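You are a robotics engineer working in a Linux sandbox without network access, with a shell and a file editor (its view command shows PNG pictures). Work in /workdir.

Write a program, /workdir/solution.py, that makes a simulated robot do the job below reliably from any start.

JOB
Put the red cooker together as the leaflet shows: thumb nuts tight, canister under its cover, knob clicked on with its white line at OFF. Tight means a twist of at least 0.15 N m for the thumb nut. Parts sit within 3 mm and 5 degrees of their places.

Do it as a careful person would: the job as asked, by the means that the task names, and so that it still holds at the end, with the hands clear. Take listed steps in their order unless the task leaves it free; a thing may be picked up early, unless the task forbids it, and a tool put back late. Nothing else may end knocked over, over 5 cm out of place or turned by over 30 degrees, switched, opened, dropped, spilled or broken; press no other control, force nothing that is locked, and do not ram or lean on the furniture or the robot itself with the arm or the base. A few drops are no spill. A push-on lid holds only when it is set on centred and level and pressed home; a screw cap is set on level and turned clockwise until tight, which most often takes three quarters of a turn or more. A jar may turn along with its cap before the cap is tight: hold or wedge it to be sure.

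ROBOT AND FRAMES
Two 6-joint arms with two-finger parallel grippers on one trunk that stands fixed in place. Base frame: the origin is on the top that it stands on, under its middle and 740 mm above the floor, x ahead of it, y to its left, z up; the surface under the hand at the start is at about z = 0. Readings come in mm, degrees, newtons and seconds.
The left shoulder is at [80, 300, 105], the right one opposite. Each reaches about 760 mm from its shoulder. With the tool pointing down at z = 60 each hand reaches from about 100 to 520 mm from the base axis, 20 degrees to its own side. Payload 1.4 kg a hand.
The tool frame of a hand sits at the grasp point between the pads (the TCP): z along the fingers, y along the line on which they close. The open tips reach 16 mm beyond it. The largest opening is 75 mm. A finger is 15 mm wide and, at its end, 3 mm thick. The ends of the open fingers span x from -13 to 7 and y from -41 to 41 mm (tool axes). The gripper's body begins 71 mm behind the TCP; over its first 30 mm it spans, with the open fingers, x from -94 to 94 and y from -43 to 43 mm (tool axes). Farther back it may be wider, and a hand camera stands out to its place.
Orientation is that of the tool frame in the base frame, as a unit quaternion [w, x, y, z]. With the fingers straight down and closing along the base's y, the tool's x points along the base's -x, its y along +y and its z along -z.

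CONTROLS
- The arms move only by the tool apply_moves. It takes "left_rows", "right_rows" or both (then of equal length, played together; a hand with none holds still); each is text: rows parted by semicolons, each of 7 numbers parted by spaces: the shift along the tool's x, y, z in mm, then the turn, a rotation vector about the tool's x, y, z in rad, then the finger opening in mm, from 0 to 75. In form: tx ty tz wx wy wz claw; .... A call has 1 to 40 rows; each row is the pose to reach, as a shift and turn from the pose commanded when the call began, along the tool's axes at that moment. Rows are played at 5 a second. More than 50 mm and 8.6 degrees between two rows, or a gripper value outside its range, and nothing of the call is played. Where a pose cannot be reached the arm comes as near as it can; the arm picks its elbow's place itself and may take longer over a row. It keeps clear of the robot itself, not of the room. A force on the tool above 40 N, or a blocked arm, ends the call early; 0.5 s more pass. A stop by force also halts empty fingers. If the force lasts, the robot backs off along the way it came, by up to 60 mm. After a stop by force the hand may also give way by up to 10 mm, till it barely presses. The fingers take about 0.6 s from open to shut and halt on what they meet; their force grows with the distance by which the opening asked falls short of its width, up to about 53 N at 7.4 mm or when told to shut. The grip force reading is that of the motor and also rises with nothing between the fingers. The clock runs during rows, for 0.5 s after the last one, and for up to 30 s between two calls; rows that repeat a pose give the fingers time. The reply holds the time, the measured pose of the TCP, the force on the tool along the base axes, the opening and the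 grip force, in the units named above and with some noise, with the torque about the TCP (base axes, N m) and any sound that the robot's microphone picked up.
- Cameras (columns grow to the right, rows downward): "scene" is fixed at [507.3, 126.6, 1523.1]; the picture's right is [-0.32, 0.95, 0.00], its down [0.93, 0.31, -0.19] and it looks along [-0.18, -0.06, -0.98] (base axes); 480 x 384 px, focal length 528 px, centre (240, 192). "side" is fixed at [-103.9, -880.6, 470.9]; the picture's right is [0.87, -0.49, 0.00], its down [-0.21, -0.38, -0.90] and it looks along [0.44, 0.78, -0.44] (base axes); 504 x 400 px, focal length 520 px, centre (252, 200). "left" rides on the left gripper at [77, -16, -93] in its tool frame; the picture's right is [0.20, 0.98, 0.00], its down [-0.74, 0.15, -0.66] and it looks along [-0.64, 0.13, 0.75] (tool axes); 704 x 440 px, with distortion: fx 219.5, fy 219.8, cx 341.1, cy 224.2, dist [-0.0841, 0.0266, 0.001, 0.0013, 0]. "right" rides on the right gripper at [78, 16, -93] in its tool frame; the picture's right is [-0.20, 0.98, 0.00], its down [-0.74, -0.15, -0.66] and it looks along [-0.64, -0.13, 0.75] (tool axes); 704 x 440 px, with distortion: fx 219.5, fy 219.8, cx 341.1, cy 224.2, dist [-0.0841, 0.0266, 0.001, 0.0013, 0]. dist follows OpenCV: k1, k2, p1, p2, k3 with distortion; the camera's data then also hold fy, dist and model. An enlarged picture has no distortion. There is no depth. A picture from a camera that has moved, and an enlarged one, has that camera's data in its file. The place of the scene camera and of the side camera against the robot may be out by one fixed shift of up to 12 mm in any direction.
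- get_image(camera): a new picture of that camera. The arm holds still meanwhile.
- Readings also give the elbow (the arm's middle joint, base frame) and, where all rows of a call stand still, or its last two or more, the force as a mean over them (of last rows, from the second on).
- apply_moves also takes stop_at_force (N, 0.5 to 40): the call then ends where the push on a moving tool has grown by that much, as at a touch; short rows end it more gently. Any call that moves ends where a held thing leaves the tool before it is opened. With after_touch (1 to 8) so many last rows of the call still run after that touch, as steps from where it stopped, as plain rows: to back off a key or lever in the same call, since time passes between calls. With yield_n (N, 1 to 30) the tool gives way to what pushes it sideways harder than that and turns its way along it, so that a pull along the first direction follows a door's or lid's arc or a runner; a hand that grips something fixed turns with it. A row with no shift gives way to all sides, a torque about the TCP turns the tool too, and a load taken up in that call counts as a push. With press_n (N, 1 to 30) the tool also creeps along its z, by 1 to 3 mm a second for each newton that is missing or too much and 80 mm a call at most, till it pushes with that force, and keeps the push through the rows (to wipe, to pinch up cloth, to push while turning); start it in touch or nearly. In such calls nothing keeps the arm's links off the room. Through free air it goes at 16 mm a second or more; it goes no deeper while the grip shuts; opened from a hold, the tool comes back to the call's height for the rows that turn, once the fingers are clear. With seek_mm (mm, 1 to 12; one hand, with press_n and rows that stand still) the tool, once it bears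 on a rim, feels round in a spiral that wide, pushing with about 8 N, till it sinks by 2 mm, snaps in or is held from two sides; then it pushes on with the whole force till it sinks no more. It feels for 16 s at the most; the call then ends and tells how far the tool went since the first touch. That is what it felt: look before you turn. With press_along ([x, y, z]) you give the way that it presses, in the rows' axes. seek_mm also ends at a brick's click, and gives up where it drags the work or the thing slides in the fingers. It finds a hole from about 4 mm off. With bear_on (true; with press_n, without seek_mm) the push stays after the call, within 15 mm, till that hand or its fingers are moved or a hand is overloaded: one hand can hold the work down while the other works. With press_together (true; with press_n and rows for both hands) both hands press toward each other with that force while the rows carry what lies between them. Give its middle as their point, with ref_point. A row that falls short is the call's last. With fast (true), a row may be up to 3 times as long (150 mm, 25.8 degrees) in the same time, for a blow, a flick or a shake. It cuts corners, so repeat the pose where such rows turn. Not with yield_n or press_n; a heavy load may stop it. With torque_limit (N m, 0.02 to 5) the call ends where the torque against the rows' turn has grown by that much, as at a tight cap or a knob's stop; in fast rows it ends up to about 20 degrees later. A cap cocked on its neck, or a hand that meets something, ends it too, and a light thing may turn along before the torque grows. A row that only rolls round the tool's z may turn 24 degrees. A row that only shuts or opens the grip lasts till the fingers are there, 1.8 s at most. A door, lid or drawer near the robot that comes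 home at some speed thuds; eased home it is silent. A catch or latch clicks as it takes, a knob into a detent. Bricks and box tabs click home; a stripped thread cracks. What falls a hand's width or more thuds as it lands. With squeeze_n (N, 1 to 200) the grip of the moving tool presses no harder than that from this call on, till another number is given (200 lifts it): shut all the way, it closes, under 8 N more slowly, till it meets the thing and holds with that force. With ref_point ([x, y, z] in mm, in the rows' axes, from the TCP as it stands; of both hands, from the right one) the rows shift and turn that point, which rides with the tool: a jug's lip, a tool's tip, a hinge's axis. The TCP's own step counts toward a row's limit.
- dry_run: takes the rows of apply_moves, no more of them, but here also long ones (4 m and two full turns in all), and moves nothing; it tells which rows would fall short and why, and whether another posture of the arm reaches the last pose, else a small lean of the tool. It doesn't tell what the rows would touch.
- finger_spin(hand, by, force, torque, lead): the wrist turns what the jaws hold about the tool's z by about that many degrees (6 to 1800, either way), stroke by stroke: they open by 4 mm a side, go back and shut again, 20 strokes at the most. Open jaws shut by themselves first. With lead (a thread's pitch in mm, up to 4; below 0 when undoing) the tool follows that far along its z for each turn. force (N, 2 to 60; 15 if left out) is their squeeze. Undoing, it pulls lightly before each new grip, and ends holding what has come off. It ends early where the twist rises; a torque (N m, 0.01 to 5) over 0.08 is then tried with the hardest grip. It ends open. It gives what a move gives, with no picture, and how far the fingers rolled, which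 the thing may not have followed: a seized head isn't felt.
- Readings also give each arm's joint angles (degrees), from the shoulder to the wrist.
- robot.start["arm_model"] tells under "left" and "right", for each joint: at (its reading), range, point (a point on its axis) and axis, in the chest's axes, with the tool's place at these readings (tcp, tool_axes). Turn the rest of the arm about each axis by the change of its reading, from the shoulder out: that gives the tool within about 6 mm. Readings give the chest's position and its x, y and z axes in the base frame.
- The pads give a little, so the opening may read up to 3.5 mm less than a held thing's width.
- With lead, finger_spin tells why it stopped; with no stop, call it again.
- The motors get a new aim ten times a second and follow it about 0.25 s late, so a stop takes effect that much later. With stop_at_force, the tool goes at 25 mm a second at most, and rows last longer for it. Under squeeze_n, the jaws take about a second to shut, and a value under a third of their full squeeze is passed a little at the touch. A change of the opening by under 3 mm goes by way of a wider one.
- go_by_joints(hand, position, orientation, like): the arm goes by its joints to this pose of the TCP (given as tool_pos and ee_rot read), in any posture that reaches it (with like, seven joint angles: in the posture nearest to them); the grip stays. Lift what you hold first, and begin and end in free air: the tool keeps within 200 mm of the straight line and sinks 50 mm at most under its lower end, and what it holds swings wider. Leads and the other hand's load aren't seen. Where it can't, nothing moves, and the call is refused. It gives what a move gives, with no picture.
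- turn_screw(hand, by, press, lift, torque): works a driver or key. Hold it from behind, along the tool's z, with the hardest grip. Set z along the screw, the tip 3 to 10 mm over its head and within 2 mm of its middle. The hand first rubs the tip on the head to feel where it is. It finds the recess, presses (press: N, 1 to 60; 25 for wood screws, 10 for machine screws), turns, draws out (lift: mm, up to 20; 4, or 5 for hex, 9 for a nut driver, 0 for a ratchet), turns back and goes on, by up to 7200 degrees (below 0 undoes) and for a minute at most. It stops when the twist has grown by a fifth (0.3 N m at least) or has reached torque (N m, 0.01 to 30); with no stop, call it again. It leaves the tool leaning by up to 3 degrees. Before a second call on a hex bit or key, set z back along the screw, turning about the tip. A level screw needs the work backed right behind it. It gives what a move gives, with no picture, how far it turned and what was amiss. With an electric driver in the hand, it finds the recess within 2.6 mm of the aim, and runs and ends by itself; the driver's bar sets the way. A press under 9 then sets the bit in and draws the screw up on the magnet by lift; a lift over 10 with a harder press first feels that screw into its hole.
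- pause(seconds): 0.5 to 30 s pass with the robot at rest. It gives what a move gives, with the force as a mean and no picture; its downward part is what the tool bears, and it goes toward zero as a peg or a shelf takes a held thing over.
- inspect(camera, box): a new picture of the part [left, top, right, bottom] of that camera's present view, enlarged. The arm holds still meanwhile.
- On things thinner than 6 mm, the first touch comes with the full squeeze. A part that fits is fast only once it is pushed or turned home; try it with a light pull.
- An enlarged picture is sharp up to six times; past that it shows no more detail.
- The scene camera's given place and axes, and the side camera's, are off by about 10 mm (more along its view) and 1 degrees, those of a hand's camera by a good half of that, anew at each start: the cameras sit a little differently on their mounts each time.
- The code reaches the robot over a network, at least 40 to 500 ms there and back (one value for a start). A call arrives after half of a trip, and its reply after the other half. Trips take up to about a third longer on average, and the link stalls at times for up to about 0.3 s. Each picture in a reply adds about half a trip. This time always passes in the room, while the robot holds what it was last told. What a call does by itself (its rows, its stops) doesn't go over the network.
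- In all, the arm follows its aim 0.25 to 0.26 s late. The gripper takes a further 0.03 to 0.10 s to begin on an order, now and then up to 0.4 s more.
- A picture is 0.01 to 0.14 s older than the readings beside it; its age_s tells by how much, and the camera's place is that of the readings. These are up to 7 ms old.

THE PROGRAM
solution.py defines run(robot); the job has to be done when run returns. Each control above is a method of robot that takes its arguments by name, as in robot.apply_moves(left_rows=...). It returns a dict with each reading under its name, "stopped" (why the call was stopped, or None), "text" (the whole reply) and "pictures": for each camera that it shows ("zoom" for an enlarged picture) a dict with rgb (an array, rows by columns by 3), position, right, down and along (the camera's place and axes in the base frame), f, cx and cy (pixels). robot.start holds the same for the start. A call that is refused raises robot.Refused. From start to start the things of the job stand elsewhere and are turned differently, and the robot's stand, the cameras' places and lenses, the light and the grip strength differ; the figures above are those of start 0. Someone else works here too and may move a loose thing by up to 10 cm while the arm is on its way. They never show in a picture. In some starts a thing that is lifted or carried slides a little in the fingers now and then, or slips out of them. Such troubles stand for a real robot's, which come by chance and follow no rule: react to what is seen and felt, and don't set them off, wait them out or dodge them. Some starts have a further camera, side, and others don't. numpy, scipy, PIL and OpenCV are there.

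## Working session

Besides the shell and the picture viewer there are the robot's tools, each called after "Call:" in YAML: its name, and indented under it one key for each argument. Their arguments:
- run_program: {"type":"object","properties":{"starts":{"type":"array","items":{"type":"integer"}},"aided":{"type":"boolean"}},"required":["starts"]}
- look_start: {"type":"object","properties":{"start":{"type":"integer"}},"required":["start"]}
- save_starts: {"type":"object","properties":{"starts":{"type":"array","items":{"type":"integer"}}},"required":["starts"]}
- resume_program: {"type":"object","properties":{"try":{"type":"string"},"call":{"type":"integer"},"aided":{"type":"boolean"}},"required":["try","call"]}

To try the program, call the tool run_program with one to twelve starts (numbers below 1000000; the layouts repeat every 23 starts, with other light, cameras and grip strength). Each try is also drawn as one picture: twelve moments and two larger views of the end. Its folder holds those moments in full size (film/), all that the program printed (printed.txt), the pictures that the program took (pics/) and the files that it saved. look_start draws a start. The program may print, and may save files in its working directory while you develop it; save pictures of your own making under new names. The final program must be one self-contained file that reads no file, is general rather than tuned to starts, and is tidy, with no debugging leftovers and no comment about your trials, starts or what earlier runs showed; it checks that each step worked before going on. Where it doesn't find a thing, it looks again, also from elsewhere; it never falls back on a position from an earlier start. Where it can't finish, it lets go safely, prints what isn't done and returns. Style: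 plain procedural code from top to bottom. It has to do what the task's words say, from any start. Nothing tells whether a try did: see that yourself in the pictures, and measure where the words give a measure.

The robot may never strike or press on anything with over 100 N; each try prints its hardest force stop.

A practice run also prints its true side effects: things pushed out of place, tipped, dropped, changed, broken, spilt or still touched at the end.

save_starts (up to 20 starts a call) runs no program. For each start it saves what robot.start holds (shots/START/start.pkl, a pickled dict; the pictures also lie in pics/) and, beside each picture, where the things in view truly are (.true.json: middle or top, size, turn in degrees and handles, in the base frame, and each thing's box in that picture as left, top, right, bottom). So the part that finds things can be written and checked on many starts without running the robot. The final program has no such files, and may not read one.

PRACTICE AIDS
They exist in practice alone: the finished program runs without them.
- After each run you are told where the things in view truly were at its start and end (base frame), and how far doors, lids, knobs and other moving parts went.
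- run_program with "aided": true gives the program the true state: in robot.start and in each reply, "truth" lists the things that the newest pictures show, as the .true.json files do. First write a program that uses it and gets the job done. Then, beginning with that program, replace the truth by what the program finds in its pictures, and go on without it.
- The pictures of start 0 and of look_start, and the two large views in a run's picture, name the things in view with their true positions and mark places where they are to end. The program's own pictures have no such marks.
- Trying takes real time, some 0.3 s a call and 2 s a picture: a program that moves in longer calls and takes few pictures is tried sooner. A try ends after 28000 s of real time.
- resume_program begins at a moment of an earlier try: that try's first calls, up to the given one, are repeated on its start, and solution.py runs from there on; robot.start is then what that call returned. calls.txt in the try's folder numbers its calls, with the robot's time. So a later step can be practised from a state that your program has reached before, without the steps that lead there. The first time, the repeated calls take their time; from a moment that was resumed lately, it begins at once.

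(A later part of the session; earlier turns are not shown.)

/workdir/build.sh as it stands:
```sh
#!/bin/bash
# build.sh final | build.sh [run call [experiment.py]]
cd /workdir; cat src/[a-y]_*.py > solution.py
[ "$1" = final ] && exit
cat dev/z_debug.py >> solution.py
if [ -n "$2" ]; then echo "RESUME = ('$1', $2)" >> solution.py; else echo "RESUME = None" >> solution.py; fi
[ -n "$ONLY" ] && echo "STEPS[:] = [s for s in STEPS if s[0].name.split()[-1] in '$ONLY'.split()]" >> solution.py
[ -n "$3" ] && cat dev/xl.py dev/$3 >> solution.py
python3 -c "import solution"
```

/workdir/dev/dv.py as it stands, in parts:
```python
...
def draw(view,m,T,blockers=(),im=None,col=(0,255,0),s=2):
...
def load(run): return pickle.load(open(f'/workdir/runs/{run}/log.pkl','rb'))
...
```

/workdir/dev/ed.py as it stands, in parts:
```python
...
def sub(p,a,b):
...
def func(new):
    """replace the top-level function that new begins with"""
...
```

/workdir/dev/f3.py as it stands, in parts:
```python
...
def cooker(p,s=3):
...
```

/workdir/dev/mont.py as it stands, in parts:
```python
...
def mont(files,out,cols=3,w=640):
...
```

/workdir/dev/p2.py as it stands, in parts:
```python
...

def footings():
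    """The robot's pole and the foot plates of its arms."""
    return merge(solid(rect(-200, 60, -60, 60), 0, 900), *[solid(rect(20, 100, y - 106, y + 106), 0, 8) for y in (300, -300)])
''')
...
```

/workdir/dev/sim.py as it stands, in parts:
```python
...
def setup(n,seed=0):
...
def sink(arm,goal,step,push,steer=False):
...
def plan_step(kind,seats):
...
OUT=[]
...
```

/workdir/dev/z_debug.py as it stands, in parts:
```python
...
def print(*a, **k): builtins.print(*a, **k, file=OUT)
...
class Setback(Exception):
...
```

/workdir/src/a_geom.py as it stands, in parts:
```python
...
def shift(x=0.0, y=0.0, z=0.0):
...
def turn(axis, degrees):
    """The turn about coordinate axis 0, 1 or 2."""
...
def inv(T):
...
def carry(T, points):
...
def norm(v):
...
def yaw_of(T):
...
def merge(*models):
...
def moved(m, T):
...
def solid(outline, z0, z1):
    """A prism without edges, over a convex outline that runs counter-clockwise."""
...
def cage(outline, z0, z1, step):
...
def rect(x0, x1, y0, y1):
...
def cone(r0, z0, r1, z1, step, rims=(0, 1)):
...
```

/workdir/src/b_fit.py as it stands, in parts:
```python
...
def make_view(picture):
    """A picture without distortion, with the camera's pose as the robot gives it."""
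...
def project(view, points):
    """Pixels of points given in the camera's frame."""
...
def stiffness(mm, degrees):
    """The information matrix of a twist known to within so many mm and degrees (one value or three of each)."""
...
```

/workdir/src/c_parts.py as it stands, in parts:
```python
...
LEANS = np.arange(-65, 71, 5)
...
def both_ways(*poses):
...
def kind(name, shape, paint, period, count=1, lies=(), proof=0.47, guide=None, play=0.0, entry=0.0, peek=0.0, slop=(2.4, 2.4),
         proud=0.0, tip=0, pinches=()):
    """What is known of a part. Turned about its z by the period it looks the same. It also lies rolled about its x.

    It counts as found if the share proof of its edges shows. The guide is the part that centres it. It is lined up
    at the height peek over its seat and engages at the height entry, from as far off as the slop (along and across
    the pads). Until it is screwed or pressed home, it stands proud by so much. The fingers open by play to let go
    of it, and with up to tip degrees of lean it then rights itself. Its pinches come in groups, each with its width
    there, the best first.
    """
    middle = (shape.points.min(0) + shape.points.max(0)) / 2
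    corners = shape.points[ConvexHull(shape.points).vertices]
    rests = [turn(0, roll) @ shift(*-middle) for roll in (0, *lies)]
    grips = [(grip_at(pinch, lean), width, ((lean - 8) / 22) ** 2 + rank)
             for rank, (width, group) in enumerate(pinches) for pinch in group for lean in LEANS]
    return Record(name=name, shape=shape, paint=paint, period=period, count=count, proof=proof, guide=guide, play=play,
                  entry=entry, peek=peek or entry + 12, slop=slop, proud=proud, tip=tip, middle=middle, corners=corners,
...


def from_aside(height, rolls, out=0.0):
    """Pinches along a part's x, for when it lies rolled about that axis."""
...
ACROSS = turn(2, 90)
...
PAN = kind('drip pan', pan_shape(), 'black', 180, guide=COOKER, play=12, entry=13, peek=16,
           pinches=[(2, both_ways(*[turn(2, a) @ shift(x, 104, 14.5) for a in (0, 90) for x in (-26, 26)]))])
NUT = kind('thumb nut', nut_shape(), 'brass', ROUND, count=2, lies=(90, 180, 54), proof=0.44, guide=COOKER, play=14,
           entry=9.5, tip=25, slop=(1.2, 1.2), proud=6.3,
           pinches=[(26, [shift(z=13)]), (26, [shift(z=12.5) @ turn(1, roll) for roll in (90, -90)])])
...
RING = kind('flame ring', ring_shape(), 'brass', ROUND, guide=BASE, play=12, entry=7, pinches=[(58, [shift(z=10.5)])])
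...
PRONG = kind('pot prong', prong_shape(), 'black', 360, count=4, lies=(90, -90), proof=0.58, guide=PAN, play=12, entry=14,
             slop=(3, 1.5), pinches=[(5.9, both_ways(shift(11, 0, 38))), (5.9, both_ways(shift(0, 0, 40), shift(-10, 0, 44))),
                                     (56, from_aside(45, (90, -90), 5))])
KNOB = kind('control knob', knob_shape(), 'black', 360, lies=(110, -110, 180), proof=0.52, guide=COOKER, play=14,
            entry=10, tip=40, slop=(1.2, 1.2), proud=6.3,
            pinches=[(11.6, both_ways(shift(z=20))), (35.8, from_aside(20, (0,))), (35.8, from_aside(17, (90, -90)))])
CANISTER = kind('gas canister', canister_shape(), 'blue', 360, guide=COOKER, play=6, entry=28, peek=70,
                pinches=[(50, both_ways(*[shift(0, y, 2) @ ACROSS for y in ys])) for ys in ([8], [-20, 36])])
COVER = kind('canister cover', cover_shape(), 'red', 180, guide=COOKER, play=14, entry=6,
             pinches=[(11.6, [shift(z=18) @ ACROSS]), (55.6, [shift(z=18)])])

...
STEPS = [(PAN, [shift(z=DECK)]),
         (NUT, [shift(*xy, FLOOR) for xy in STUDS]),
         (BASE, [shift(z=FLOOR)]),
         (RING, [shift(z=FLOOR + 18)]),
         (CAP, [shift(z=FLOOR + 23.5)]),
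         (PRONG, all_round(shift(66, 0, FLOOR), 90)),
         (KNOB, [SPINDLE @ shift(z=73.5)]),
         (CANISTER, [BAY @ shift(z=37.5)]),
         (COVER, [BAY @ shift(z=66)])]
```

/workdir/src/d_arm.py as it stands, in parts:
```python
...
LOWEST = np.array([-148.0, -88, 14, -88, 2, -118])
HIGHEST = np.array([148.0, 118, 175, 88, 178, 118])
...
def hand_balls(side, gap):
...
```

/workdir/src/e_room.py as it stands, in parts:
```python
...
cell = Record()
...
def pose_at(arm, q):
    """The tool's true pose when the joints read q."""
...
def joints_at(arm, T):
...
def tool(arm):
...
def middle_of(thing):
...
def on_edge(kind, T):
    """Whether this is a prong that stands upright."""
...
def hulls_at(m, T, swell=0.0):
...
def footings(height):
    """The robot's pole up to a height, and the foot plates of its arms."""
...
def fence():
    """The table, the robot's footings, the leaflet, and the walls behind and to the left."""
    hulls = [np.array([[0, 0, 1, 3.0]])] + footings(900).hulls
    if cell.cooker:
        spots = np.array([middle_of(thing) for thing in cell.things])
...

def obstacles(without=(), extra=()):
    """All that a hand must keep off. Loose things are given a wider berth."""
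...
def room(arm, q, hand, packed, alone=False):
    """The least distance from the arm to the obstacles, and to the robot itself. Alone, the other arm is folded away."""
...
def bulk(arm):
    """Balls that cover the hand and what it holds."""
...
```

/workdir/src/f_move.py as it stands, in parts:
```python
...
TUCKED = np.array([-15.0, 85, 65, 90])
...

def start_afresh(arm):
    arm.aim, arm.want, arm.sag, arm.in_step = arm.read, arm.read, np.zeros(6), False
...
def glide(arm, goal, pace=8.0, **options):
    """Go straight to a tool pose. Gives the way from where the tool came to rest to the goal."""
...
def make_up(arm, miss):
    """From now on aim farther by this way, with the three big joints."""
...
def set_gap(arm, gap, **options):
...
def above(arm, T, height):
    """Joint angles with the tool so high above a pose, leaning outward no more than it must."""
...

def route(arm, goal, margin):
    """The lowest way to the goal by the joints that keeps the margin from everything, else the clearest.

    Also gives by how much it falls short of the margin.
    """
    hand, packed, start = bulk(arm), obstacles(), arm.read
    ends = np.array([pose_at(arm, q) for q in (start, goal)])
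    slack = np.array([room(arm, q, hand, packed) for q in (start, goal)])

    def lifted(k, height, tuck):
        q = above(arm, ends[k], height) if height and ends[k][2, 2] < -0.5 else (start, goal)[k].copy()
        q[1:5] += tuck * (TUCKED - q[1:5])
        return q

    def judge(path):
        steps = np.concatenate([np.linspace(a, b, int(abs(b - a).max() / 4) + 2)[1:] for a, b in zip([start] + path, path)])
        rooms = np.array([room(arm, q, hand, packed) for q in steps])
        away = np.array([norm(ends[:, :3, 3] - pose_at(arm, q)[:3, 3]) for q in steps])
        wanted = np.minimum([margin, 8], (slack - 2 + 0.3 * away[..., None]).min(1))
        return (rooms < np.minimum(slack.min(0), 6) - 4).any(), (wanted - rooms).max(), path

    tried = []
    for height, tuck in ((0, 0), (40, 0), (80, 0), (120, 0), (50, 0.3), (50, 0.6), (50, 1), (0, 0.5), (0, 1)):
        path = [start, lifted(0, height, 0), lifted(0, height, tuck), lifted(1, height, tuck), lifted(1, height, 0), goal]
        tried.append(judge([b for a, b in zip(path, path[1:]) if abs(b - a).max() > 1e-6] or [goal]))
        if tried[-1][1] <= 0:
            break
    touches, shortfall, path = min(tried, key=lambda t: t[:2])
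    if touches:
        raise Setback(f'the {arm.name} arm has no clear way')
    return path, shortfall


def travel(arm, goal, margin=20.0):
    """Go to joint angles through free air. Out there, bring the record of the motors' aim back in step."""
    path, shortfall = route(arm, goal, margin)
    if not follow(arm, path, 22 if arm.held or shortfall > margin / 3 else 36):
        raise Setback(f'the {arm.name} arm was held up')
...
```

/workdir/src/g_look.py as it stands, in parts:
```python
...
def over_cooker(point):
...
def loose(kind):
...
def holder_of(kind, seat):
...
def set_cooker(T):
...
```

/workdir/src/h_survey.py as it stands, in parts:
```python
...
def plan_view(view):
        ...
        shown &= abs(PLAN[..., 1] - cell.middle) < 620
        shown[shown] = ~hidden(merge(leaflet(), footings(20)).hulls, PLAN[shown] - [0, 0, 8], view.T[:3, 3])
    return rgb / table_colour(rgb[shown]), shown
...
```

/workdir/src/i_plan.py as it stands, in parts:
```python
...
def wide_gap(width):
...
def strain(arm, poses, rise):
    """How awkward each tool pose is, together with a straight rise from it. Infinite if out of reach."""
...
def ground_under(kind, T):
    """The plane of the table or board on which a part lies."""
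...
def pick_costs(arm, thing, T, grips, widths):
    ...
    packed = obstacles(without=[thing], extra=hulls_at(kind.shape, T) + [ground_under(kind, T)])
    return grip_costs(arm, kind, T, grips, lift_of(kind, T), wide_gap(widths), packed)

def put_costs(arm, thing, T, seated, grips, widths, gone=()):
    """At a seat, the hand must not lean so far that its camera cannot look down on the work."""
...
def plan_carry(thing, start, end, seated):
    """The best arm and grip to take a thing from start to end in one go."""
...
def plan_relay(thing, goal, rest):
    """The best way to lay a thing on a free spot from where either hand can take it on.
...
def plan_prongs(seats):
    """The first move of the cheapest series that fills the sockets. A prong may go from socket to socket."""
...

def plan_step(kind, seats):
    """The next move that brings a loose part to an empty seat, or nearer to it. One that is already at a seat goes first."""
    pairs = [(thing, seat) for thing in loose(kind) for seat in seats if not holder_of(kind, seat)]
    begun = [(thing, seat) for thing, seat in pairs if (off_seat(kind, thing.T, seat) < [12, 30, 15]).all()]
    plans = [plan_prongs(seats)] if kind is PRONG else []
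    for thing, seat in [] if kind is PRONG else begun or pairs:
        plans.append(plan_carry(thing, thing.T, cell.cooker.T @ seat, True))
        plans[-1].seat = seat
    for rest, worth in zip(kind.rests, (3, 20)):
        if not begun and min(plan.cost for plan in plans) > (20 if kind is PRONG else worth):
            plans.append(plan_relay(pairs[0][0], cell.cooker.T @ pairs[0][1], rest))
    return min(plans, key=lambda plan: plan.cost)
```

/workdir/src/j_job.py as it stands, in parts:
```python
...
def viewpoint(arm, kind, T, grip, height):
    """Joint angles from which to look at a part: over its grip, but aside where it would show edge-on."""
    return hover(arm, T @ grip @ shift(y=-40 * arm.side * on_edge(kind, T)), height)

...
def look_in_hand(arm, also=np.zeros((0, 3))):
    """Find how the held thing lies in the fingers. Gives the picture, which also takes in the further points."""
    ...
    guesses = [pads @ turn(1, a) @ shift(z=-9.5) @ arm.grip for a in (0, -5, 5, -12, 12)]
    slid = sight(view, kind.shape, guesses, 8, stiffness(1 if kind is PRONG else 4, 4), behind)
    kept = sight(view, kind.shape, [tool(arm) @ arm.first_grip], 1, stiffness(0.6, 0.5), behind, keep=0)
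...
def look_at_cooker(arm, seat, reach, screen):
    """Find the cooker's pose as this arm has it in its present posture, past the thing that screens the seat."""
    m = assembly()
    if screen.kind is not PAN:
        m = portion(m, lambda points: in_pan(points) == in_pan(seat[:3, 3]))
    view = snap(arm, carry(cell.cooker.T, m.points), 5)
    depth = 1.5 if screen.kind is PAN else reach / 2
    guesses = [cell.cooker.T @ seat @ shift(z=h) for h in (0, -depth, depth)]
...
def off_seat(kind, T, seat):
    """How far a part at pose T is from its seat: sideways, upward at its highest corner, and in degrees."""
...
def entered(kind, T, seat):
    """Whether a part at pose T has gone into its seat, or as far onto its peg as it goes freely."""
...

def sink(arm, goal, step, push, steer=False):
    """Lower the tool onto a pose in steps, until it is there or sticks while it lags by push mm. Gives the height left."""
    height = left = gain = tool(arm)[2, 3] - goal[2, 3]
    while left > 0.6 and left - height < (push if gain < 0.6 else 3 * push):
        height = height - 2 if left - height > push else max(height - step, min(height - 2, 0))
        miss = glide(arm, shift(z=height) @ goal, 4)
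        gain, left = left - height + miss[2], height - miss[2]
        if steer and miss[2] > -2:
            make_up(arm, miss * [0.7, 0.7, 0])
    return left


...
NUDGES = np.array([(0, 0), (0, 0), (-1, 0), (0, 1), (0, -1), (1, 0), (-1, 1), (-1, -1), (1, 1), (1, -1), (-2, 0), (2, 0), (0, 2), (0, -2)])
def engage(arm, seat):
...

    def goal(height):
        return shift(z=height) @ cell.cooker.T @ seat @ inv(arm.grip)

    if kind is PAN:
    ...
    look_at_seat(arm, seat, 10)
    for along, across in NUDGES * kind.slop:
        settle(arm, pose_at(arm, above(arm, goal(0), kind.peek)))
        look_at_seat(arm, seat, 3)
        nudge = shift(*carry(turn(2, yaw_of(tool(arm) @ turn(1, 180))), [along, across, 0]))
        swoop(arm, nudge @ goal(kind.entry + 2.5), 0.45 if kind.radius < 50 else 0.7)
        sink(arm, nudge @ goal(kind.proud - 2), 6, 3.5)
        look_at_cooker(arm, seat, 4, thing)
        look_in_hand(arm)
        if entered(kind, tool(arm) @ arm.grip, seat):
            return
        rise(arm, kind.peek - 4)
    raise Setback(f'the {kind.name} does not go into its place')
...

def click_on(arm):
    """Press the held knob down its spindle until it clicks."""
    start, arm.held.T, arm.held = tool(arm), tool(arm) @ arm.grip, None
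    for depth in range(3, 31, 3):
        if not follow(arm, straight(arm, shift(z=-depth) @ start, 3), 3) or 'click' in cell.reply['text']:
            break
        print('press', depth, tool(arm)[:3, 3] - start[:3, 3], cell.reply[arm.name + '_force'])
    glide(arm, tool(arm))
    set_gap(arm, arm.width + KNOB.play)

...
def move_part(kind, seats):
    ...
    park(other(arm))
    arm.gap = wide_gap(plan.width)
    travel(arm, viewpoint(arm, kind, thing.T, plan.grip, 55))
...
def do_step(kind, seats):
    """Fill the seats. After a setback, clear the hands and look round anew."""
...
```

View /workdir/tmp/a.png

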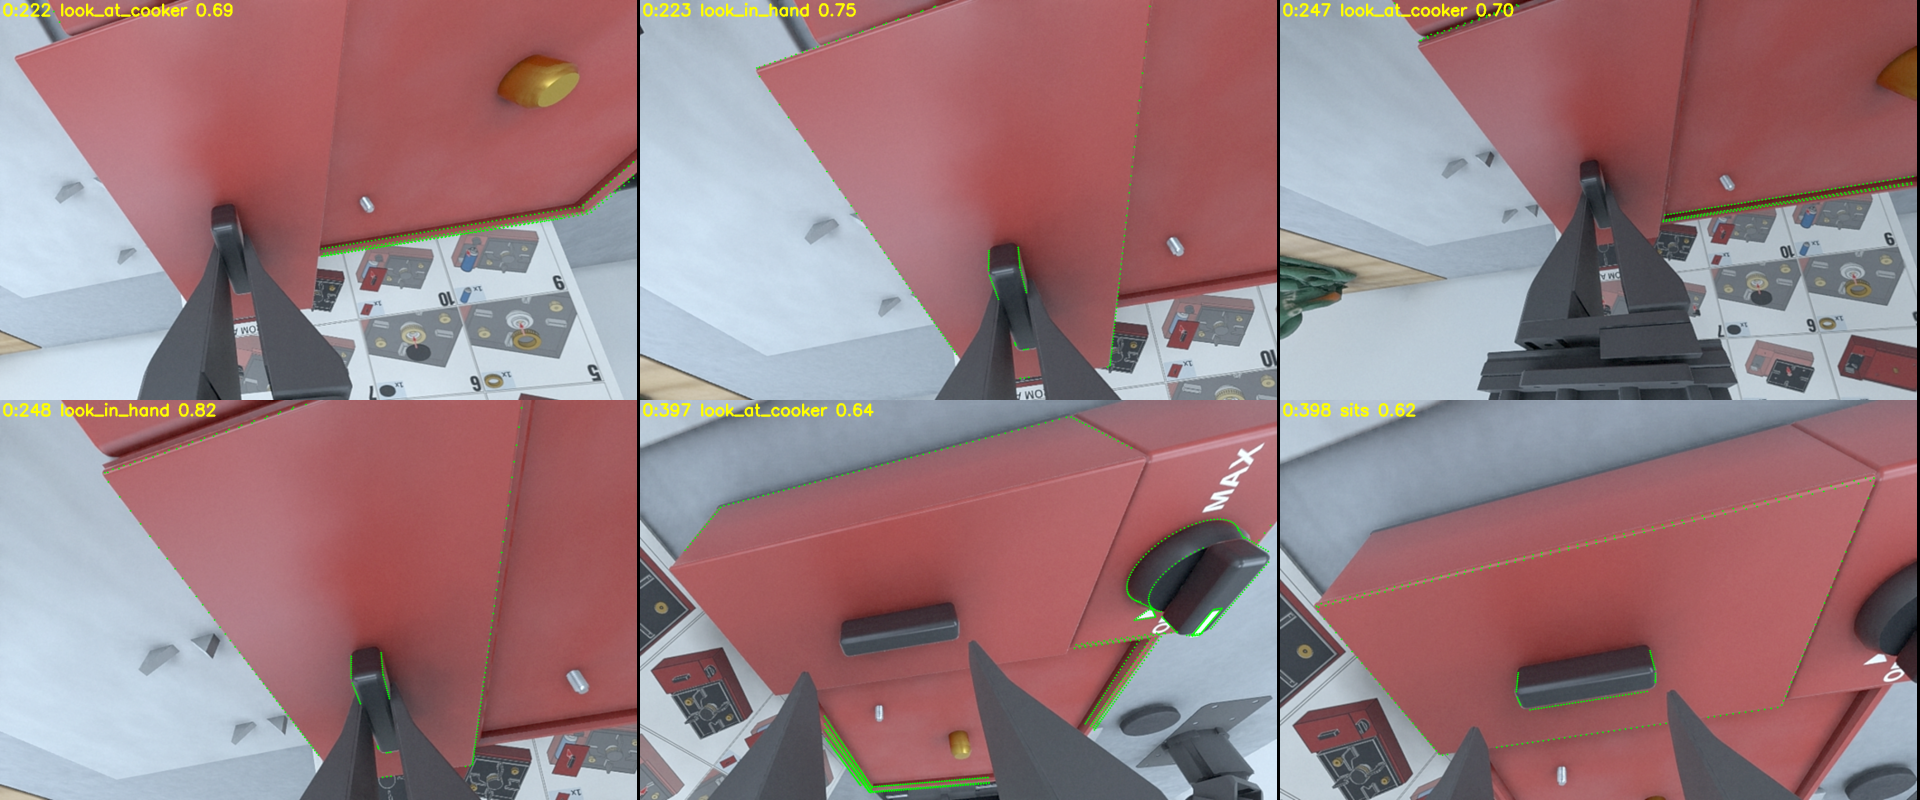

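```bash
cd /workdir/dev; cat > /tmp/e2.py <<'EOF'
from ed import *
sub('c',"SPINDLE @ shift(z=73.5)","SPINDLE @ shift(z=72.8)")
sub('c',"BAY @ shift(z=37.5)","BAY @ shift(0, -0.5, 41)")
sub('c',"entry=10, tip=40, slop=(1.2, 1.2), proud=6.3","entry=10, tip=40, slop=(1.2, 1.2), proud=5")
sub('c',"play=6, entry=28, peek=70","play=6, entry=25, peek=67")
sub('c',"""entry=6,
             pinches=[(11.6, [shift(z=18) @ ACROSS]), (55.6, [shift(z=18)])])""","""entry=6, slop=(2, 2),
             pinches=[(55.6, [shift(z=18)]), (11.6, [shift(z=18) @ ACROSS])])""")
sub('j',"    if screen.kind is not PAN:\n        m = portion","    broad = screen.kind is PAN or screen.kind is COVER\n    if not broad:\n        m = portion")
sub('j',"depth = 1.5 if screen.kind is PAN else reach / 2","depth = 1.5 if broad else reach / 2")
func('''def sink(arm, goal, step, push, steer=False):
    """Lower the tool onto a pose in steps, until it is there or bears on something and lags by push mm. Gives the height left."""
    height = left = tool(arm)[2, 3] - goal[2, 3]
    bears = False
    while left > 0.6 and left - height < (push if bears else 3 * push):
        height = height - 2 if left - height > 2 else max(height - step, min(height - 2, 0))
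        miss = glide(arm, shift(z=height) @ goal, 4)
        bears, left = left - height + miss[2] < 0.6 or push_on(arm) > 9, height - miss[2]
        if steer and miss[2] > -2:
            make_up(arm, miss * [0.7, 0.7, 0])
    return left''')
sub('f',"def start_afresh(arm):","def push_on(arm):\n    return cell.reply[arm.name + '_force'][2]\n\n\ndef start_afresh(arm):")
sub('j',"""        look_at_cooker(arm, seat, 4, thing)
        look_in_hand(arm)
        if entered(kind, tool(arm) @ arm.grip, seat):
            return
""","""        unloaded = cell.cooker.T
        look_at_cooker(arm, seat, 4, thing)
        look_in_hand(arm)
        if entered(kind, tool(arm) @ arm.grip, seat):
            return
        set_cooker(unloaded)
""")
func('''def click_on(arm):
    """Press the held knob down its spindle until it snaps in, and let go of it."""
    start, arm.held.T, arm.held = tool(arm), tool(arm) @ arm.grip, None
    for depth in range(3, 19, 3):
        glide(arm, shift(z=-depth) @ start, 3)
        if 'snap' in cell.reply['text'] or push_on(arm) > 22:
            break
    glide(arm, tool(arm))
    set_gap(arm, arm.width + KNOB.play)''')
func('''def wide_gap(kind, T, width):
    """How far the fingers open to get round a part at pose T."""
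    return np.minimum(75.0, width + kind.play + (0 if over_cooker(T[:3, 3]) else 9))''')
sub('i',"wide_gap(widths)","wide_gap(kind, T, widths)")
sub('j',"wide_gap(plan.width)","wide_gap(kind, thing.T, plan.width)")
func('''def plan_step(kind, seats):
    """The next move that brings a loose part to an empty seat, or nearer to it. One that is already at a seat goes first."""
    pairs = [(thing, seat) for thing in loose(kind) for seat in seats if not holder_of(kind, seat)]
    begun = [(thing, seat) for thing, seat in pairs if (off_seat(kind, thing.T, seat) < [11, 30, 7]).all()]
    plans = [plan_prongs(seats)] if kind is PRONG and not begun else []
    for thing, seat in [] if plans else begun or pairs:
        end = cell.cooker.T @ seat
        plans.append(plan_carry(thing, shift(z=max(0, (thing.T - end)[2, 3])) @ end if begun else thing.T, end, True))
        plans[-1].seat = seat
    for rest, worth in zip(kind.rests, (3, 20)):
        if min(plan.cost for plan in plans) > (20 if kind is PRONG or begun else worth):
            plans.append(plan_relay(pairs[0][0], cell.cooker.T @ pairs[0][1], rest))
    return min(plans, key=lambda plan: plan.cost)''')
sub('i',"        if min(plan.cost for plan in plans) > (20 if kind is PRONG or begun else worth):","        if not begun and min(plan.cost for plan in plans) > (20 if kind is PRONG else worth):")
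EOF
PYTHONPATH=. python3 /tmp/e2.py; (timeout 570 python3 sim.py 1 $(seq 0 2 22) > /tmp/o1.txt 2>&1 & timeout 570 python3 sim.py 1 $(seq 1 2 22) > /tmp/o2.txt 2>&1; wait); cat /tmp/o1.txt /tmp/o2.txt | sed -E 's/ [a-z]+:[LR][0-3]\/-?[0-9]+//g' | sort -n
```

```text
0 30s s105 s90 ~knob:R3/-5
1 45s ~nut:R2/5 s150 ~nut:R2/5 s150 ~knob:R3/5
2 74s s135 ~nut:R11/-55 s150 <<the left arm has no clear way @engage/travel/route>> <<the left arm has no clear way @set_down/travel/route>> pron:R10/-35 pron:R11/-35
3 30s s135 s150 pron:L6/5 ~knob:R3/5
4 27s s75 ~nut:R3/20 s150
5 32s s150 s120 ~knob:R3/5 ~cani:R4/10 cove:R5/35
6 29s s120 s120 pron:R14/30 ~knob:R2/5
7 58s ~nut:R3/0 s150 ~nut:R3/0 s150 cap:L5/-25 ~knob:R3/5
8 38s s150 s105 ~knob:R3/0 ~cani:R5/20 cove:R5/35
9 34s s150 ~nut:R8/40 s150
10 20s s90 s90
11 39s ~nut:R2/10 s150 ~nut:R2/10 s150
12 40s s105 ~nut:R11/65 s150 pron:R14/30
13 31s s75 ~nut:R3/25 s150 knob:R4/-10
14 49s s135 s120 <<no hand can bring the flame ring to its place @<module>/do_step/move_part>> FAILED pron:R10/-35
15 21s s75 s60 pron:R12/35 ~knob:R4/-15
16 24s s150 s105 cap:L5/-30 pron:R11/-30
17 37s s120 ~nut:R9/65 s150 pron:R12/-35
18 26s s150 ~nut:R3/15 s150
19 46s ~nut:R2/5 <<the left arm has no clear way @engage/travel/route>> s150 ~nut:R2/5 s150
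20 29s s75 ~nut:R2/20 s150
21 43s ~nut:R2/5 s150 ~nut:R2/10 s150 ~cani:R3/10 <<the right arm has no clear way @set_down/travel/route>> ~cani:R3/5 ~cani:L3/5
22 24s s60 ~nut:R2/5 s150
```

```bash
cd /workdir/dev; cat > t3.py <<'EOF'
from sim import *
import sim
_r=route
def route(arm,goal,margin):
    try: return _r(arm,goal,margin)
    except Setback:
        hand,packed=bulk(arm),obstacles()
        print(arm.name,arm.read,goal,tool(arm)[:3,3],pose_at(arm,goal)[:3,3])
        print(np.array([room(arm,q,hand,packed) for q in np.linspace(arm.read,goal,14)]).T.round())
        for h in (40,80,120): print(h,np.array([room(arm,q,hand,packed) for q in np.linspace(above(arm,tool(arm),h),above(arm,pose_at(arm,goal),h),14)]).T.round().astype(int).tolist())
        raise
dv.route=route
for n,upto in ((2,RING),(19,NUT),(21,CANISTER)):
    setup(n,1); OUT.clear()
    for kind,seats in STEPS:
        if kind is upto: do_step(kind,seats); break
        for th,s in zip(loose(kind),seats): th.place=s; set_cooker(cell.cooker.T)
    print(n,OUT)
setup(14,1); print([(t.kind.name,middle_of(t)) for t in cell.things if t.T[1,3]>100])
t=loose(RING)[0]; arm=cell.arms[0]; packed=obstacles(without=[t],extra=hulls_at(RING.shape,t.T)+[ground_under(RING,t.T)])
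R=[]
for S in RING.spins:
    for g,l in zip(RING.grips,LEANS):
        T=t.T@S@g; c=strain(arm,T,12)
        if c<99: R.append((*room(arm,joints_at(arm,T),hand_balls(1,75),packed,True),c,l,*joints_at(arm,T)))
R=np.array(R); print(R[np.argsort(-np.minimum(R[:,0]+1.5,R[:,1]))[:6]])
EOF
python3 t3.py
```

```text
left [ 71.92 -17.03 135.6   56.34  82.75 -59.03] [39.78 22.52 72.91 74.89 90.52 -5.51] [121.69 134.02  46.76] [340.3   69.12 135.76]
[[ 17.   2.   1.  22.  15.   7.  -1.   6.  12.  17.  18.  20.  23.  27.]
 [ 43.  50.  58.  68.  78.  88. 100. 109. 112. 116. 118. 121. 122. 123.]]
40 [[17, 3, 1, 22, 29, 34, 41, 48, 50, 55, 59, 62, 64, 67], [52, 66, 76, 87, 98, 101, 104, 105, 106, 108, 108, 108, 107, 106]]
80 [[17, 3, 0, 21, 40, 54, 68, 62, 67, 81, 85, 82, 88, 102], [65, 83, 98, 99, 101, 102, 102, 104, 103, 103, 104, 103, 102, 102]]
120 [[17, 4, -1, 20, 42, 47, 59, 72, 73, 70, 78, 91, 98, 97], [74, 90, 102, 102, 102, 103, 102, 102, 102, 103, 103, 104, 105, 106]]
left [ 71.92 -18.71 129.77  63.85  82.75 -59.03] [ 65.63 -17.49 134.22  60.27 100.64  69.01] [121.69 134.02  76.76] [117.38 131.78  53.76]
[[ 17.  13.   4.  -4.   5.  13.  18.  27.  26.  28.  31.  25.  27.  22.]
 [ 49.  34.  17.   3.  -7. -13. -12.  -5.   7.  23.  40.  40.  41.  43.]]
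40 [[17, 13, 4, -4, 5, 13, 18, 27, 26, 28, 32, 25, 29, 22], [62, 58, 45, 33, 21, 17, 18, 25, 33, 44, 51, 49, 49, 50]]
80 [[17, 13, 4, -4, 5, 13, 18, 27, 26, 28, 32, 25, 29, 22], [71, 64, 58, 43, 32, 28, 29, 38, 45, 47, 50, 54, 60, 64]]
120 [[13, 18, 13, 5, 2, 15, 17, 26, 34, 29, 35, 32, 27, 30], [85, 78, 69, 53, 42, 37, 39, 46, 57, 58, 61, 64, 69, 73]]
2 ['ring:L0/10', '<<the left arm has no clear way @travel/route/route>>', '<<the left arm has no clear way @travel/route/route>>', 'ring:L0/15']
left [76.94 51.98 44.73 80.81 99.43 75.77] [ 11.2    3.83 101.    65.88  93.71  22.91] [ 157.37 -175.18   53.53] [345.25 235.81 123.03]
[[  9.  24.  -2.  -1.   4.   5.   8.  14.   9.  20.  20.  22.  22.  26.]
 [  1.  36.  76. 113. 152. 183. 184. 185. 186. 177. 166. 153. 140. 126.]]
40 [[5, 20, 25, 33, 39, 38, 34, 41, 45, 49, 52, 55, 56, 56], [-3, 38, 79, 121, 160, 180, 180, 180, 176, 167, 156, 145, 134, 122]]
80 [[1, 15, 27, 39, 56, 67, 70, 76, 81, 86, 89, 92, 95, 96], [4, 47, 88, 128, 166, 175, 175, 169, 161, 152, 142, 133, 123, 112]]
120 [[9, 25, 38, 49, 57, 62, 79, 97, 100, 108, 127, 130, 134, 136], [21, 58, 92, 127, 163, 176, 176, 173, 165, 157, 147, 138, 129, 119]]
19 ['~nut:R2/5', 'nut:L0/10', '<<the left arm has no clear way @travel/route/route>>', 'nut:L1/10', 's150', '~nut:R2/5', 'nut:L0/10', 's150']
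right [27.19 45.22 52.39 76.5  96.26 25.24] [ 76.15  41.87  58.2   80.53 101.44  74.34] [448.92 -98.99  75.53] [140.78 124.92  74.52]
[[ 12.  12.   3.  -3. -21. -24. -25. -14. -14. -22. -26. -12.  12.   3.]
 [153. 158. 164. 169. 173. 173. 173. 173. 149. 124.  97.  71.  47.  25.]]
40 [[44, 31, 13, 6, 4, -2, -7, 6, 0, 1, 0, 5, 14, -1], [132, 139, 145, 152, 160, 167, 169, 169, 155, 127, 99, 72, 46, 23]]
80 [[59, 46, 40, 40, 26, 21, 14, 28, 26, 35, 34, 20, 8, 5], [135, 142, 148, 155, 162, 169, 170, 170, 161, 133, 106, 79, 53, 29]]
120 [[78, 76, 76, 69, 55, 50, 51, 51, 48, 39, 34, 20, 16, 1], [136, 142, 148, 155, 162, 170, 171, 171, 159, 131, 105, 80, 57, 32]]
right [27.19 43.85 47.89 80.37 96.24 25.24] [ 75.04  40.65  60.46  72.27  89.13 -16.34] [448.92 -98.99 105.53] [164.91 113.39  74.52]
[[ 39.  29.   5.  -3.  -3. -10. -17. -21. -20. -16. -18.  -4.  16.   7.]
 [142. 139. 136. 134. 132. 131. 131. 130. 131. 132. 124.  91.  62.  40.]]
40 [[58, 42, 34, 26, 23, 21, 5, 3, 5, 5, 3, 15, 20, 6], [131, 126, 122, 118, 115, 111, 109, 107, 106, 105, 105, 105, 77, 57]]
80 [[72, 65, 62, 60, 58, 44, 28, 24, 24, 32, 34, 27, 14, 0], [132, 127, 123, 119, 116, 113, 110, 108, 107, 106, 106, 107, 93, 63]]
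120 [[103, 100, 98, 92, 83, 68, 62, 60, 52, 42, 30, 22, 18, 8], [130, 125, 121, 117, 114, 111, 109, 107, 105, 105, 105, 106, 93, 67]]
right [ 75.52  40.98  61.78  75.45  90.47 -16.02] [74.1  40.49 60.96 80.21 96.54 72.45] [159.99  94.82  67.48] [139.73 115.1   74.48]
[[  5.   6.   6.   7.   7.  -4. -13. -22. -22.  -9.   4.  10.  10.  11.]
 [ 47.  47.  49.  53.  57.  63.  70.  77.  82.  80.  68.  56.  45.  35.]]
40 [[3, 3, 3, 3, 4, -5, -14, -23, -27, -15, -2, 5, 6, 6], [61, 62, 64, 65, 66, 67, 69, 70, 71, 72, 64, 52, 42, 33]]
80 [[0, 1, 2, 3, 4, -7, -16, -25, -31, -24, -11, 3, 11, 12], [63, 64, 66, 67, 69, 70, 72, 73, 74, 76, 67, 56, 48, 42]]
120 [[4, 4, 5, 5, 2, -8, -18, -26, -33, -32, -19, -6, 8, 9], [75, 79, 82, 84, 85, 87, 88, 89, 91, 80, 70, 58, 48, 41]]
21 ['~cani:R3/10', '<<the right arm has no clear way @travel/route/route>>', '<<the right arm has no clear way @travel/route/route>>', '~cani:R3/5', '<<the right arm has no clear way @travel/route/route>>', '~cani:L3/5', 'cani:L1/10']
[('drip pan', array([413., 469.,  19.])), ('burner base', array([209., 449.,  21.])), ('flame ring', array([ 33., 166.,   7.])), ('burner cap', array([249., 300.,  16.]))]
[[ -4.25   2.64   0.39 -35.    57.85   2.76 143.43  59.44  64.42  37.31]
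 [ -4.25  16.61   0.24 -35.    65.75   8.17 137.73  62.19  67.79  30.58]
 [ -4.25  13.4    1.   -35.   143.34   8.22 137.69  62.22 107.4  -31.32]
 [ -4.28  12.12   0.21 -30.    67.59   2.84 139.54  60.7   69.65  33.76]
 [ -4.28  10.78   0.49 -30.   141.5    2.89 139.49  60.72 105.54 -34.5 ]
 [ -4.28  -0.79   0.38 -30.    60.26  -2.76 144.8   58.55  66.62  41.23]]
```

```bash
cd /workdir/dev; cat > t4.py <<'EOF'
from sim import *
ims=[]
for n in range(23):
    st=pickle.load(open(f'../shots/{n}/start.pkl','rb'))
    for cam in ('side','scene'):
        if cam in st['pictures'] and (cam=='side' and len(ims)<2 or n==14 and cam=='scene'):
            v=make_view(st['pictures'][cam]); m=merge(cage(rect(-60,60,-60,60),0,40,6),cage(rect(-30,30,-30,30),40,300,6),cage(rect(20,100,194,406),0,8,6))
            im=draw(v,m,inv(v.T),s=5); c=(project(v,carry(inv(v.T),[20,60,90]))*5).astype(int); ims.append(im[max(0,c[1]-330):c[1]+330,max(0,c[0]-400):c[0]+400])
mont(ims,'../tmp/a.png',3,640)
EOF
python3 t4.py
```

```text
(no output)
```

View /workdir/tmp/a.png

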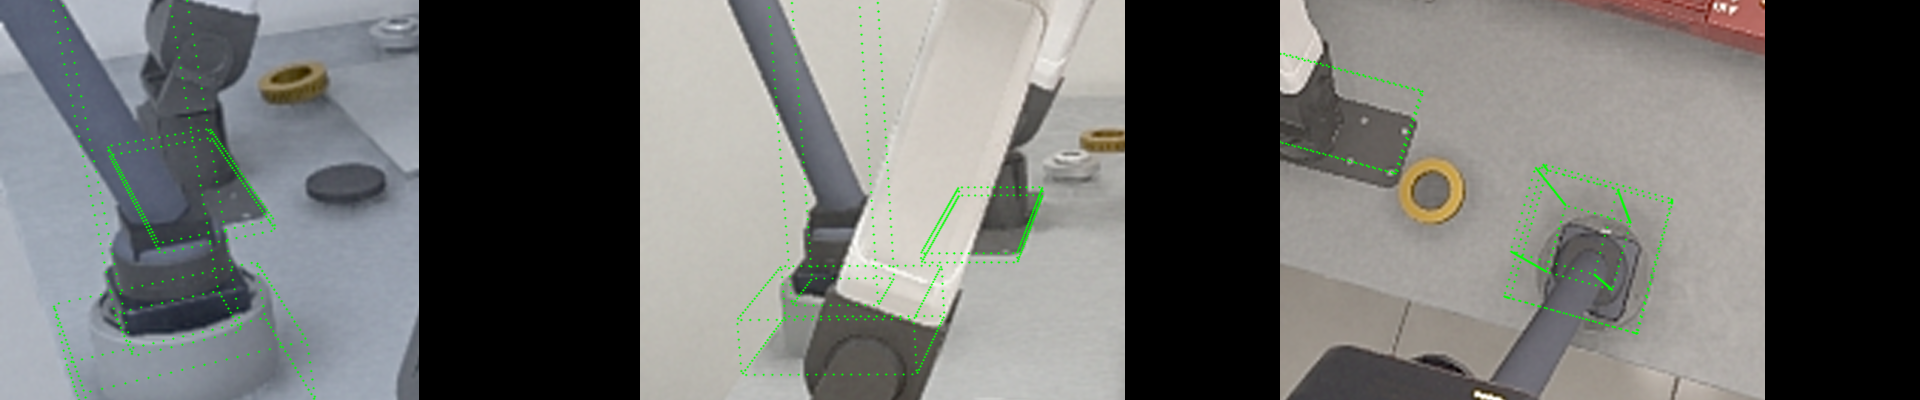

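```bash
cd /workdir/dev; cat > /tmp/e2.py <<'EOF'
from ed import *
func('''def footings():
    """The foot of the robot's pole and the foot plates of its arms."""
    return merge(cone(56, 0, 56, 65, 9), *[solid(rect(20, 100, y - 104, y + 104), 0, 8) for y in (300, -300)])''')
sub('e',"footings(900).hulls","merge(footings(), cone(40, 0, 40, 130, 9), moved(cone(30, 0, 80, 800, 9), shift(z=110) @ turn(1, -20))).hulls")
sub('e',"the robot's footings, the leaflet","the robot's footings and pole, the leaflet")
sub('e',"    hulls = [np.array([[0, 0, 1, 3.0]])] + merge(footings(), cone(40, 0, 40, 130, 9), moved(cone(30, 0, 80, 800, 9), shift(z=110) @ turn(1, -20))).hulls",
"    pole = merge(cone(40, 0, 40, 130, 9), moved(cone(30, 0, 80, 800, 9), shift(z=110) @ turn(1, -20)))\n    hulls = [np.array([[0, 0, 1, 3.0]])] + footings().hulls + pole.hulls")
sub('h',"footings(20)","footings()")
func('''def route(arm, goal, margin):
    """The lowest way to the goal by the joints that keeps the margin from everything, else the clearest.

    Also gives by how much it falls short of the margin.
    """
    hand, packed, start, random = bulk(arm), obstacles(), arm.read, np.random.default_rng(0)
    ends = np.array([pose_at(arm, q) for q in (start, goal)])
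    slack = np.array([room(arm, q, hand, packed) for q in (start, goal)])

    def way_out(k, height, tuck, stray):
        up = above(arm, ends[k], height) if height and ends[k][2, 2] < -0.5 else (start, goal)[k]
        out = up + np.r_[0, tuck * (TUCKED - up[1:5]), 0] + random.normal(0, stray, 6) * [1, 1, 1, 1, 1, 2]
        return [up, np.clip(out, LOWEST + 2, HIGHEST - 2) if stray else out]

    def judge(path, to_beat):
        verdict = (False, 0.0)
        for q in np.concatenate([np.linspace(a, b, int(abs(b - a).max() / 4) + 2)[1:] for a, b in zip([start] + path, path)]):
            rooms, away = room(arm, q, hand, packed), norm(ends[:, :3, 3] - pose_at(arm, q)[:3, 3])
            wanted = np.minimum([margin, 8], (slack - 2 + 0.3 * away[:, None]).min(0))
            verdict = bool((rooms < np.minimum(slack.min(0), 6) - 4).any()), max(verdict[1], *(wanted - rooms))
            if verdict >= to_beat:
                break
        return verdict

    plain = [(0, 0, 0), (40, 0, 0), (80, 0, 0), (120, 0, 0), (50, 0.3, 0), (50, 0.6, 0), (50, 1, 0), (0, 0.5, 0), (0, 1, 0)]
    best, best_path = (True, 0.0), None
    for count, style in enumerate(plain + list(random.uniform([0, 0, 4], [60, 0.8, 14], (300, 3)))):
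        path = [start, *way_out(0, *style), *way_out(1, *style)[::-1], goal]
        path = [b for a, b in zip(path, path[1:]) if abs(b - a).max() > 1e-6] or [goal]
        verdict = judge(path, best)
        if verdict < best:
            best, best_path = verdict, path
        if best <= (False, 0 if count < len(plain) - 1 else margin * (0.3 + count / 200)):
            break
    if best_path is None:
        raise Setback(f'the {arm.name} arm has no clear way')
    return best_path, best[1]''')
EOF
PYTHONPATH=. python3 /tmp/e2.py; sed -i '/print(np.array(\[room/d; /for h in (40,80,120)/d' t3.py; time python3 t3.py
```

```text
2 ['ring:L0/5']
19 ['~nut:R2/5', 'nut:L0/15', 's150', '~nut:R2/5', 'nut:L0/10', 's150']
21 ['~cani:R3/10', 'cani:L1/10']
[('drip pan', array([413., 469.,  19.])), ('burner base', array([209., 449.,  21.])), ('flame ring', array([ 33., 166.,   7.])), ('burner cap', array([249., 300.,  16.]))]
[[  2.46   8.68   0.15   0.    93.74 -21.13 145.62  54.15  87.61  33.83]
 [  2.4    3.5    0.26   5.    97.1  -26.33 147.8   53.21  90.65  37.08]
 [  1.96  12.58   0.08  -5.    90.93 -15.81 143.36  55.36  85.    30.92]
 [ -0.24  11.29   0.05 -35.   127.74  15.79 128.61  67.27  99.89 -18.51]
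 [ -0.33   3.66   0.04 -30.   126.75  10.64 131.08  64.95  98.76 -20.37]
 [ -0.45  26.95   0.14 -30.    74.96   7.26 134.91  62.93  72.93  26.58]]
real	0m23.052s
user	0m22.975s
sys	0m0.060s
```

```bash
cd /workdir/dev; cat > t5.py <<'EOF'
from sim import *
import sim
_p=dv.plan_step
def ps(kind,seats):
    p=_p(kind,seats); a=p.arm; k=[i for i,g in enumerate(kind.grips) if np.allclose(g,p.grip)][0]
    pc=pick_costs(a,p.thing,p.start,p.grip[None],np.array([p.width]))[0][0]; uc,E=put_costs(a,p.thing,p.end,p.seated,p.grip[None],np.array([p.width]))
    q1,q2=joints_at(a,p.start@p.grip),joints_at(a,E[0]@p.grip)
    print(' ',a.name[0],'pinch',k//len(LEANS),'lean',LEANS[k%len(LEANS)],p.start[:2,3].round(),p.end[:2,3].round(),'pick %.1f put %.1f dis %.1f'%(pc,uc[0],kind.dislike[k]),*([q1.round(),np.round(room(a,q1,hand_balls(a.side,p.width+20),obstacles([p.thing]),True)),q2.round()] if p.cost>4 else []))
    return p
dv.plan_step=ps
for n in sys.argv[2:]:
    setup(int(n),1); OUT.clear(); print(n)
    for kind,seats in STEPS:
        if kind.name.endswith(sys.argv[1]): do_step(kind,seats); break
        for th,s in zip(loose(kind),seats): th.place=s; set_cooker(cell.cooker.T)
EOF
python3 t5.py prong 2 6 12 15 17
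```

```text
2
  r pinch 1 lean 10 [ 222. -234.] [343.   1.] pick 0.6 put 0.5 dis 0.0
  l pinch 0 lean 15 [343.   1.] [408.  68.] pick 0.1 put 0.0 dis 0.1
  r pinch 6 lean 55 [ 222. -281.] [341. 133.] pick 0.4 put 3.5 dis 6.6 [-36.  -3. 137.  68.  63.  51.] [ 6. 12.] [  71.   41.   63.   64.  124. -112.]
  l pinch 1 lean 5 [341. 133.] [276.  66.] pick 0.0 put 0.0 dis 0.0
  r pinch 6 lean 55 [ 222. -328.] [341. 133.] pick 0.3 put 4.5 dis 6.6 [-45.   4. 130.  72.  67.  41.] [22. 26.] [  71.   41.   63.   64.  124. -112.]
  r pinch 1 lean 15 [ 222. -187.] [343.   1.] pick 0.1 put 0.0 dis 0.1
6
  l pinch 1 lean 30 [ 270. -177.] [359. 152.] pick 0.5 put 0.5 dis 1.0
  r pinch 5 lean 20 [ 262. -271.] [366.  20.] pick 0.9 put 0.1 dis 1.3
  r pinch 8 lean -55 [ 258. -318.] [428.  90.] pick 2.7 put 2.9 dis 10.2 [ 14.  -8. 128.  73. 122. 111.] [10. 50.] [ 41.  47.  43.  67.  62. -49.]
  r pinch 1 lean 20 [ 266. -224.] [297.  83.] pick 0.0 put 0.1 dis 0.3
12
  r pinch 1 lean 25 [ 272. -234.] [322.  72.] pick 0.1 put 0.3 dis 0.6
  r pinch 1 lean 20 [ 272. -187.] [388.   6.] pick 0.1 put 0.1 dis 0.3
  l pinch 0 lean 20 [388.   6.] [454.  72.] pick 0.1 put 0.1 dis 0.3
  l pinch 1 lean 10 [322.  72.] [388. 138.] pick 0.0 put 0.0 dis 0.0
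  r pinch 7 lean -60 [ 272. -328.] [322.  72.] pick 1.4 put 1.1 dis 11.6 [ -19.   -5.  125.   71.   63. -108.] [20. 64.] [ 50.  28.  74.  55.  73. -33.]
  r pinch 3 lean 20 [ 272. -281.] [388.   6.] pick 0.8 put 0.2 dis 1.3
15
  r pinch 1 lean 30 [ 271. -176.] [395.  70.] pick 0.1 put 0.9 dis 1.0
  l pinch 0 lean 15 [395.  70.] [457. 140.] pick 0.1 put 0.0 dis 0.1
  l pinch 1 lean 15 [ 271. -129.] [388. 202.] pick 0.4 put 0.1 dis 0.1
  r pinch 7 lean -55 [ 270. -270.] [326. 133.] pick 0.8 put 1.3 dis 10.2 [ -10.   -3.  124.   71.   56. -101.] [20. 66.] [ 51.  37.  61.  60.  67. -36.]
  r pinch 1 lean 30 [ 270. -223.] [395.  70.] pick 0.2 put 0.9 dis 1.0
17
  r pinch 5 lean 20 [ 272. -281.] [400.   7.] pick 0.5 put 0.4 dis 1.3
  l pinch 0 lean 20 [400.   7.] [470.  69.] pick 0.1 put 0.1 dis 0.3
  r pinch 1 lean 20 [ 272. -234.] [400.   7.] pick 0.0 put 0.1 dis 0.3
  r pinch 6 lean 55 [ 272. -328.] [409. 139.] pick 1.0 put 4.7 dis 6.6 [-40.  13. 119.  72.  64.  46.] [ 9. 77.] [  66.   52.   44.   71.  122. -113.]
  r pinch 1 lean 25 [ 272. -187.] [338.  78.] pick 0.1 put 0.6 dis 0.6
```

```bash
cd /workdir/dev; cat > /tmp/e2.py <<'EOF'
from ed import *
sub('c',"""slop=(3, 1.5), pinches=[(5.9, both_ways(shift(11, 0, 38))), (5.9, both_ways(shift(0, 0, 40), shift(-10, 0, 44))),
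                                     (56, from_aside(45, (90, -90), 5))])""","""slop=(3, 1.5), pinches=[(5.9, both_ways(shift(11, 0, 38))), (56, from_aside(46, (0,))),
                                     (5.9, both_ways(shift(-8, 0, 43))), (56, from_aside(45, (90, -90), 5))])""")
sub('c',"(along and across\n    the pads)","(along its x\n    and y)")
sub('j',"""    def goal(height):
        return shift(z=height) @ cell.cooker.T @ seat @ inv(arm.grip)
""","""    def goal(height, nudge=(0, 0)):
        return cell.cooker.T @ seat @ shift(*nudge, height) @ inv(arm.grip)
""")
sub('j',"for along, across in NUDGES","for nudge in NUDGES")
sub('j',"        nudge = shift(*carry(turn(2, yaw_of(tool(arm) @ turn(1, 180))), [along, across, 0]))\n","")
sub('j',"nudge @ goal(kind.entry + 2.5)","goal(kind.entry + 2.5, nudge)")
sub('j',"nudge @ goal(kind.proud - 2)","goal(kind.proud - 2, nudge)")
sub('j',"stiffness(1 if kind is PRONG else 4, 4)","stiffness(1 if kind is PRONG and arm.width < 10 else 4, 4)")
sub('j',"shift(y=-40 * arm.side * on_edge(kind, T))","shift(y=-40 * arm.side * on_edge(kind, T) * abs(grip[1, 1]))")
EOF
PYTHONPATH=. python3 /tmp/e2.py; python3 t5.py prong 2 6 12 17 ; cd ..; ONLY="pan prong cover" ./build.sh
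```

```text
2
  r pinch 1 lean 10 [ 222. -234.] [343.   1.] pick 0.6 put 0.5 dis 0.0
  l pinch 0 lean 15 [343.   1.] [408.  68.] pick 0.1 put 0.0 dis 0.1
  r pinch 3 lean 15 [ 222. -281.] [276.  66.] pick 0.2 put 1.2 dis 1.1
  l pinch 1 lean 5 [276.  66.] [341. 133.] pick 0.0 put 0.0 dis 0.0
  r pinch 3 lean 15 [ 222. -328.] [276.  66.] pick 0.1 put 1.2 dis 1.1
  r pinch 1 lean 15 [ 222. -187.] [343.   1.] pick 0.1 put 0.0 dis 0.1
6
  r pinch 3 lean 20 [ 262. -271.] [297.  83.] pick 0.2 put 1.2 dis 1.3
  l pinch 1 lean 30 [ 270. -177.] [359. 152.] pick 0.5 put 0.5 dis 1.0
  r pinch 2 lean 20 [ 258. -318.] [366.  20.] pick 0.2 put 1.2 dis 1.3
  l pinch 0 lean 15 [366.  20.] [428.  90.] pick 0.1 put 0.0 dis 0.1
  r pinch 1 lean 15 [ 266. -224.] [366.  20.] pick 0.0 put 0.1 dis 0.1
12
  r pinch 3 lean 20 [ 272. -281.] [322.  72.] pick 0.2 put 1.3 dis 1.3
  l pinch 1 lean 10 [322.  72.] [388. 138.] pick 0.0 put 0.0 dis 0.0
  r pinch 1 lean 20 [ 272. -234.] [388.   6.] pick 0.0 put 0.1 dis 0.3
  l pinch 0 lean 20 [388.   6.] [454.  72.] pick 0.1 put 0.1 dis 0.3
  r pinch 3 lean 20 [ 272. -328.] [322.  72.] pick 0.2 put 1.3 dis 1.3
  r pinch 1 lean 20 [ 272. -187.] [388.   6.] pick 0.1 put 0.1 dis 0.3
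17
  r pinch 1 lean 20 [ 272. -234.] [400.   7.] pick 0.0 put 0.1 dis 0.3
  r pinch 3 lean 20 [ 272. -281.] [338.  78.] pick 0.2 put 1.3 dis 1.3
  l pinch 1 lean 10 [338.  78.] [409. 139.] pick 0.0 put 0.0 dis 0.0
  l pinch 0 lean 20 [400.   7.] [470.  69.] pick 0.1 put 0.1 dis 0.3
  r pinch 3 lean 20 [ 272. -328.] [338.  78.] pick 0.5 put 1.3 dis 1.3
  r pinch 1 lean 20 [ 272. -187.] [400.   7.] pick 0.1 put 0.1 dis 0.3
```

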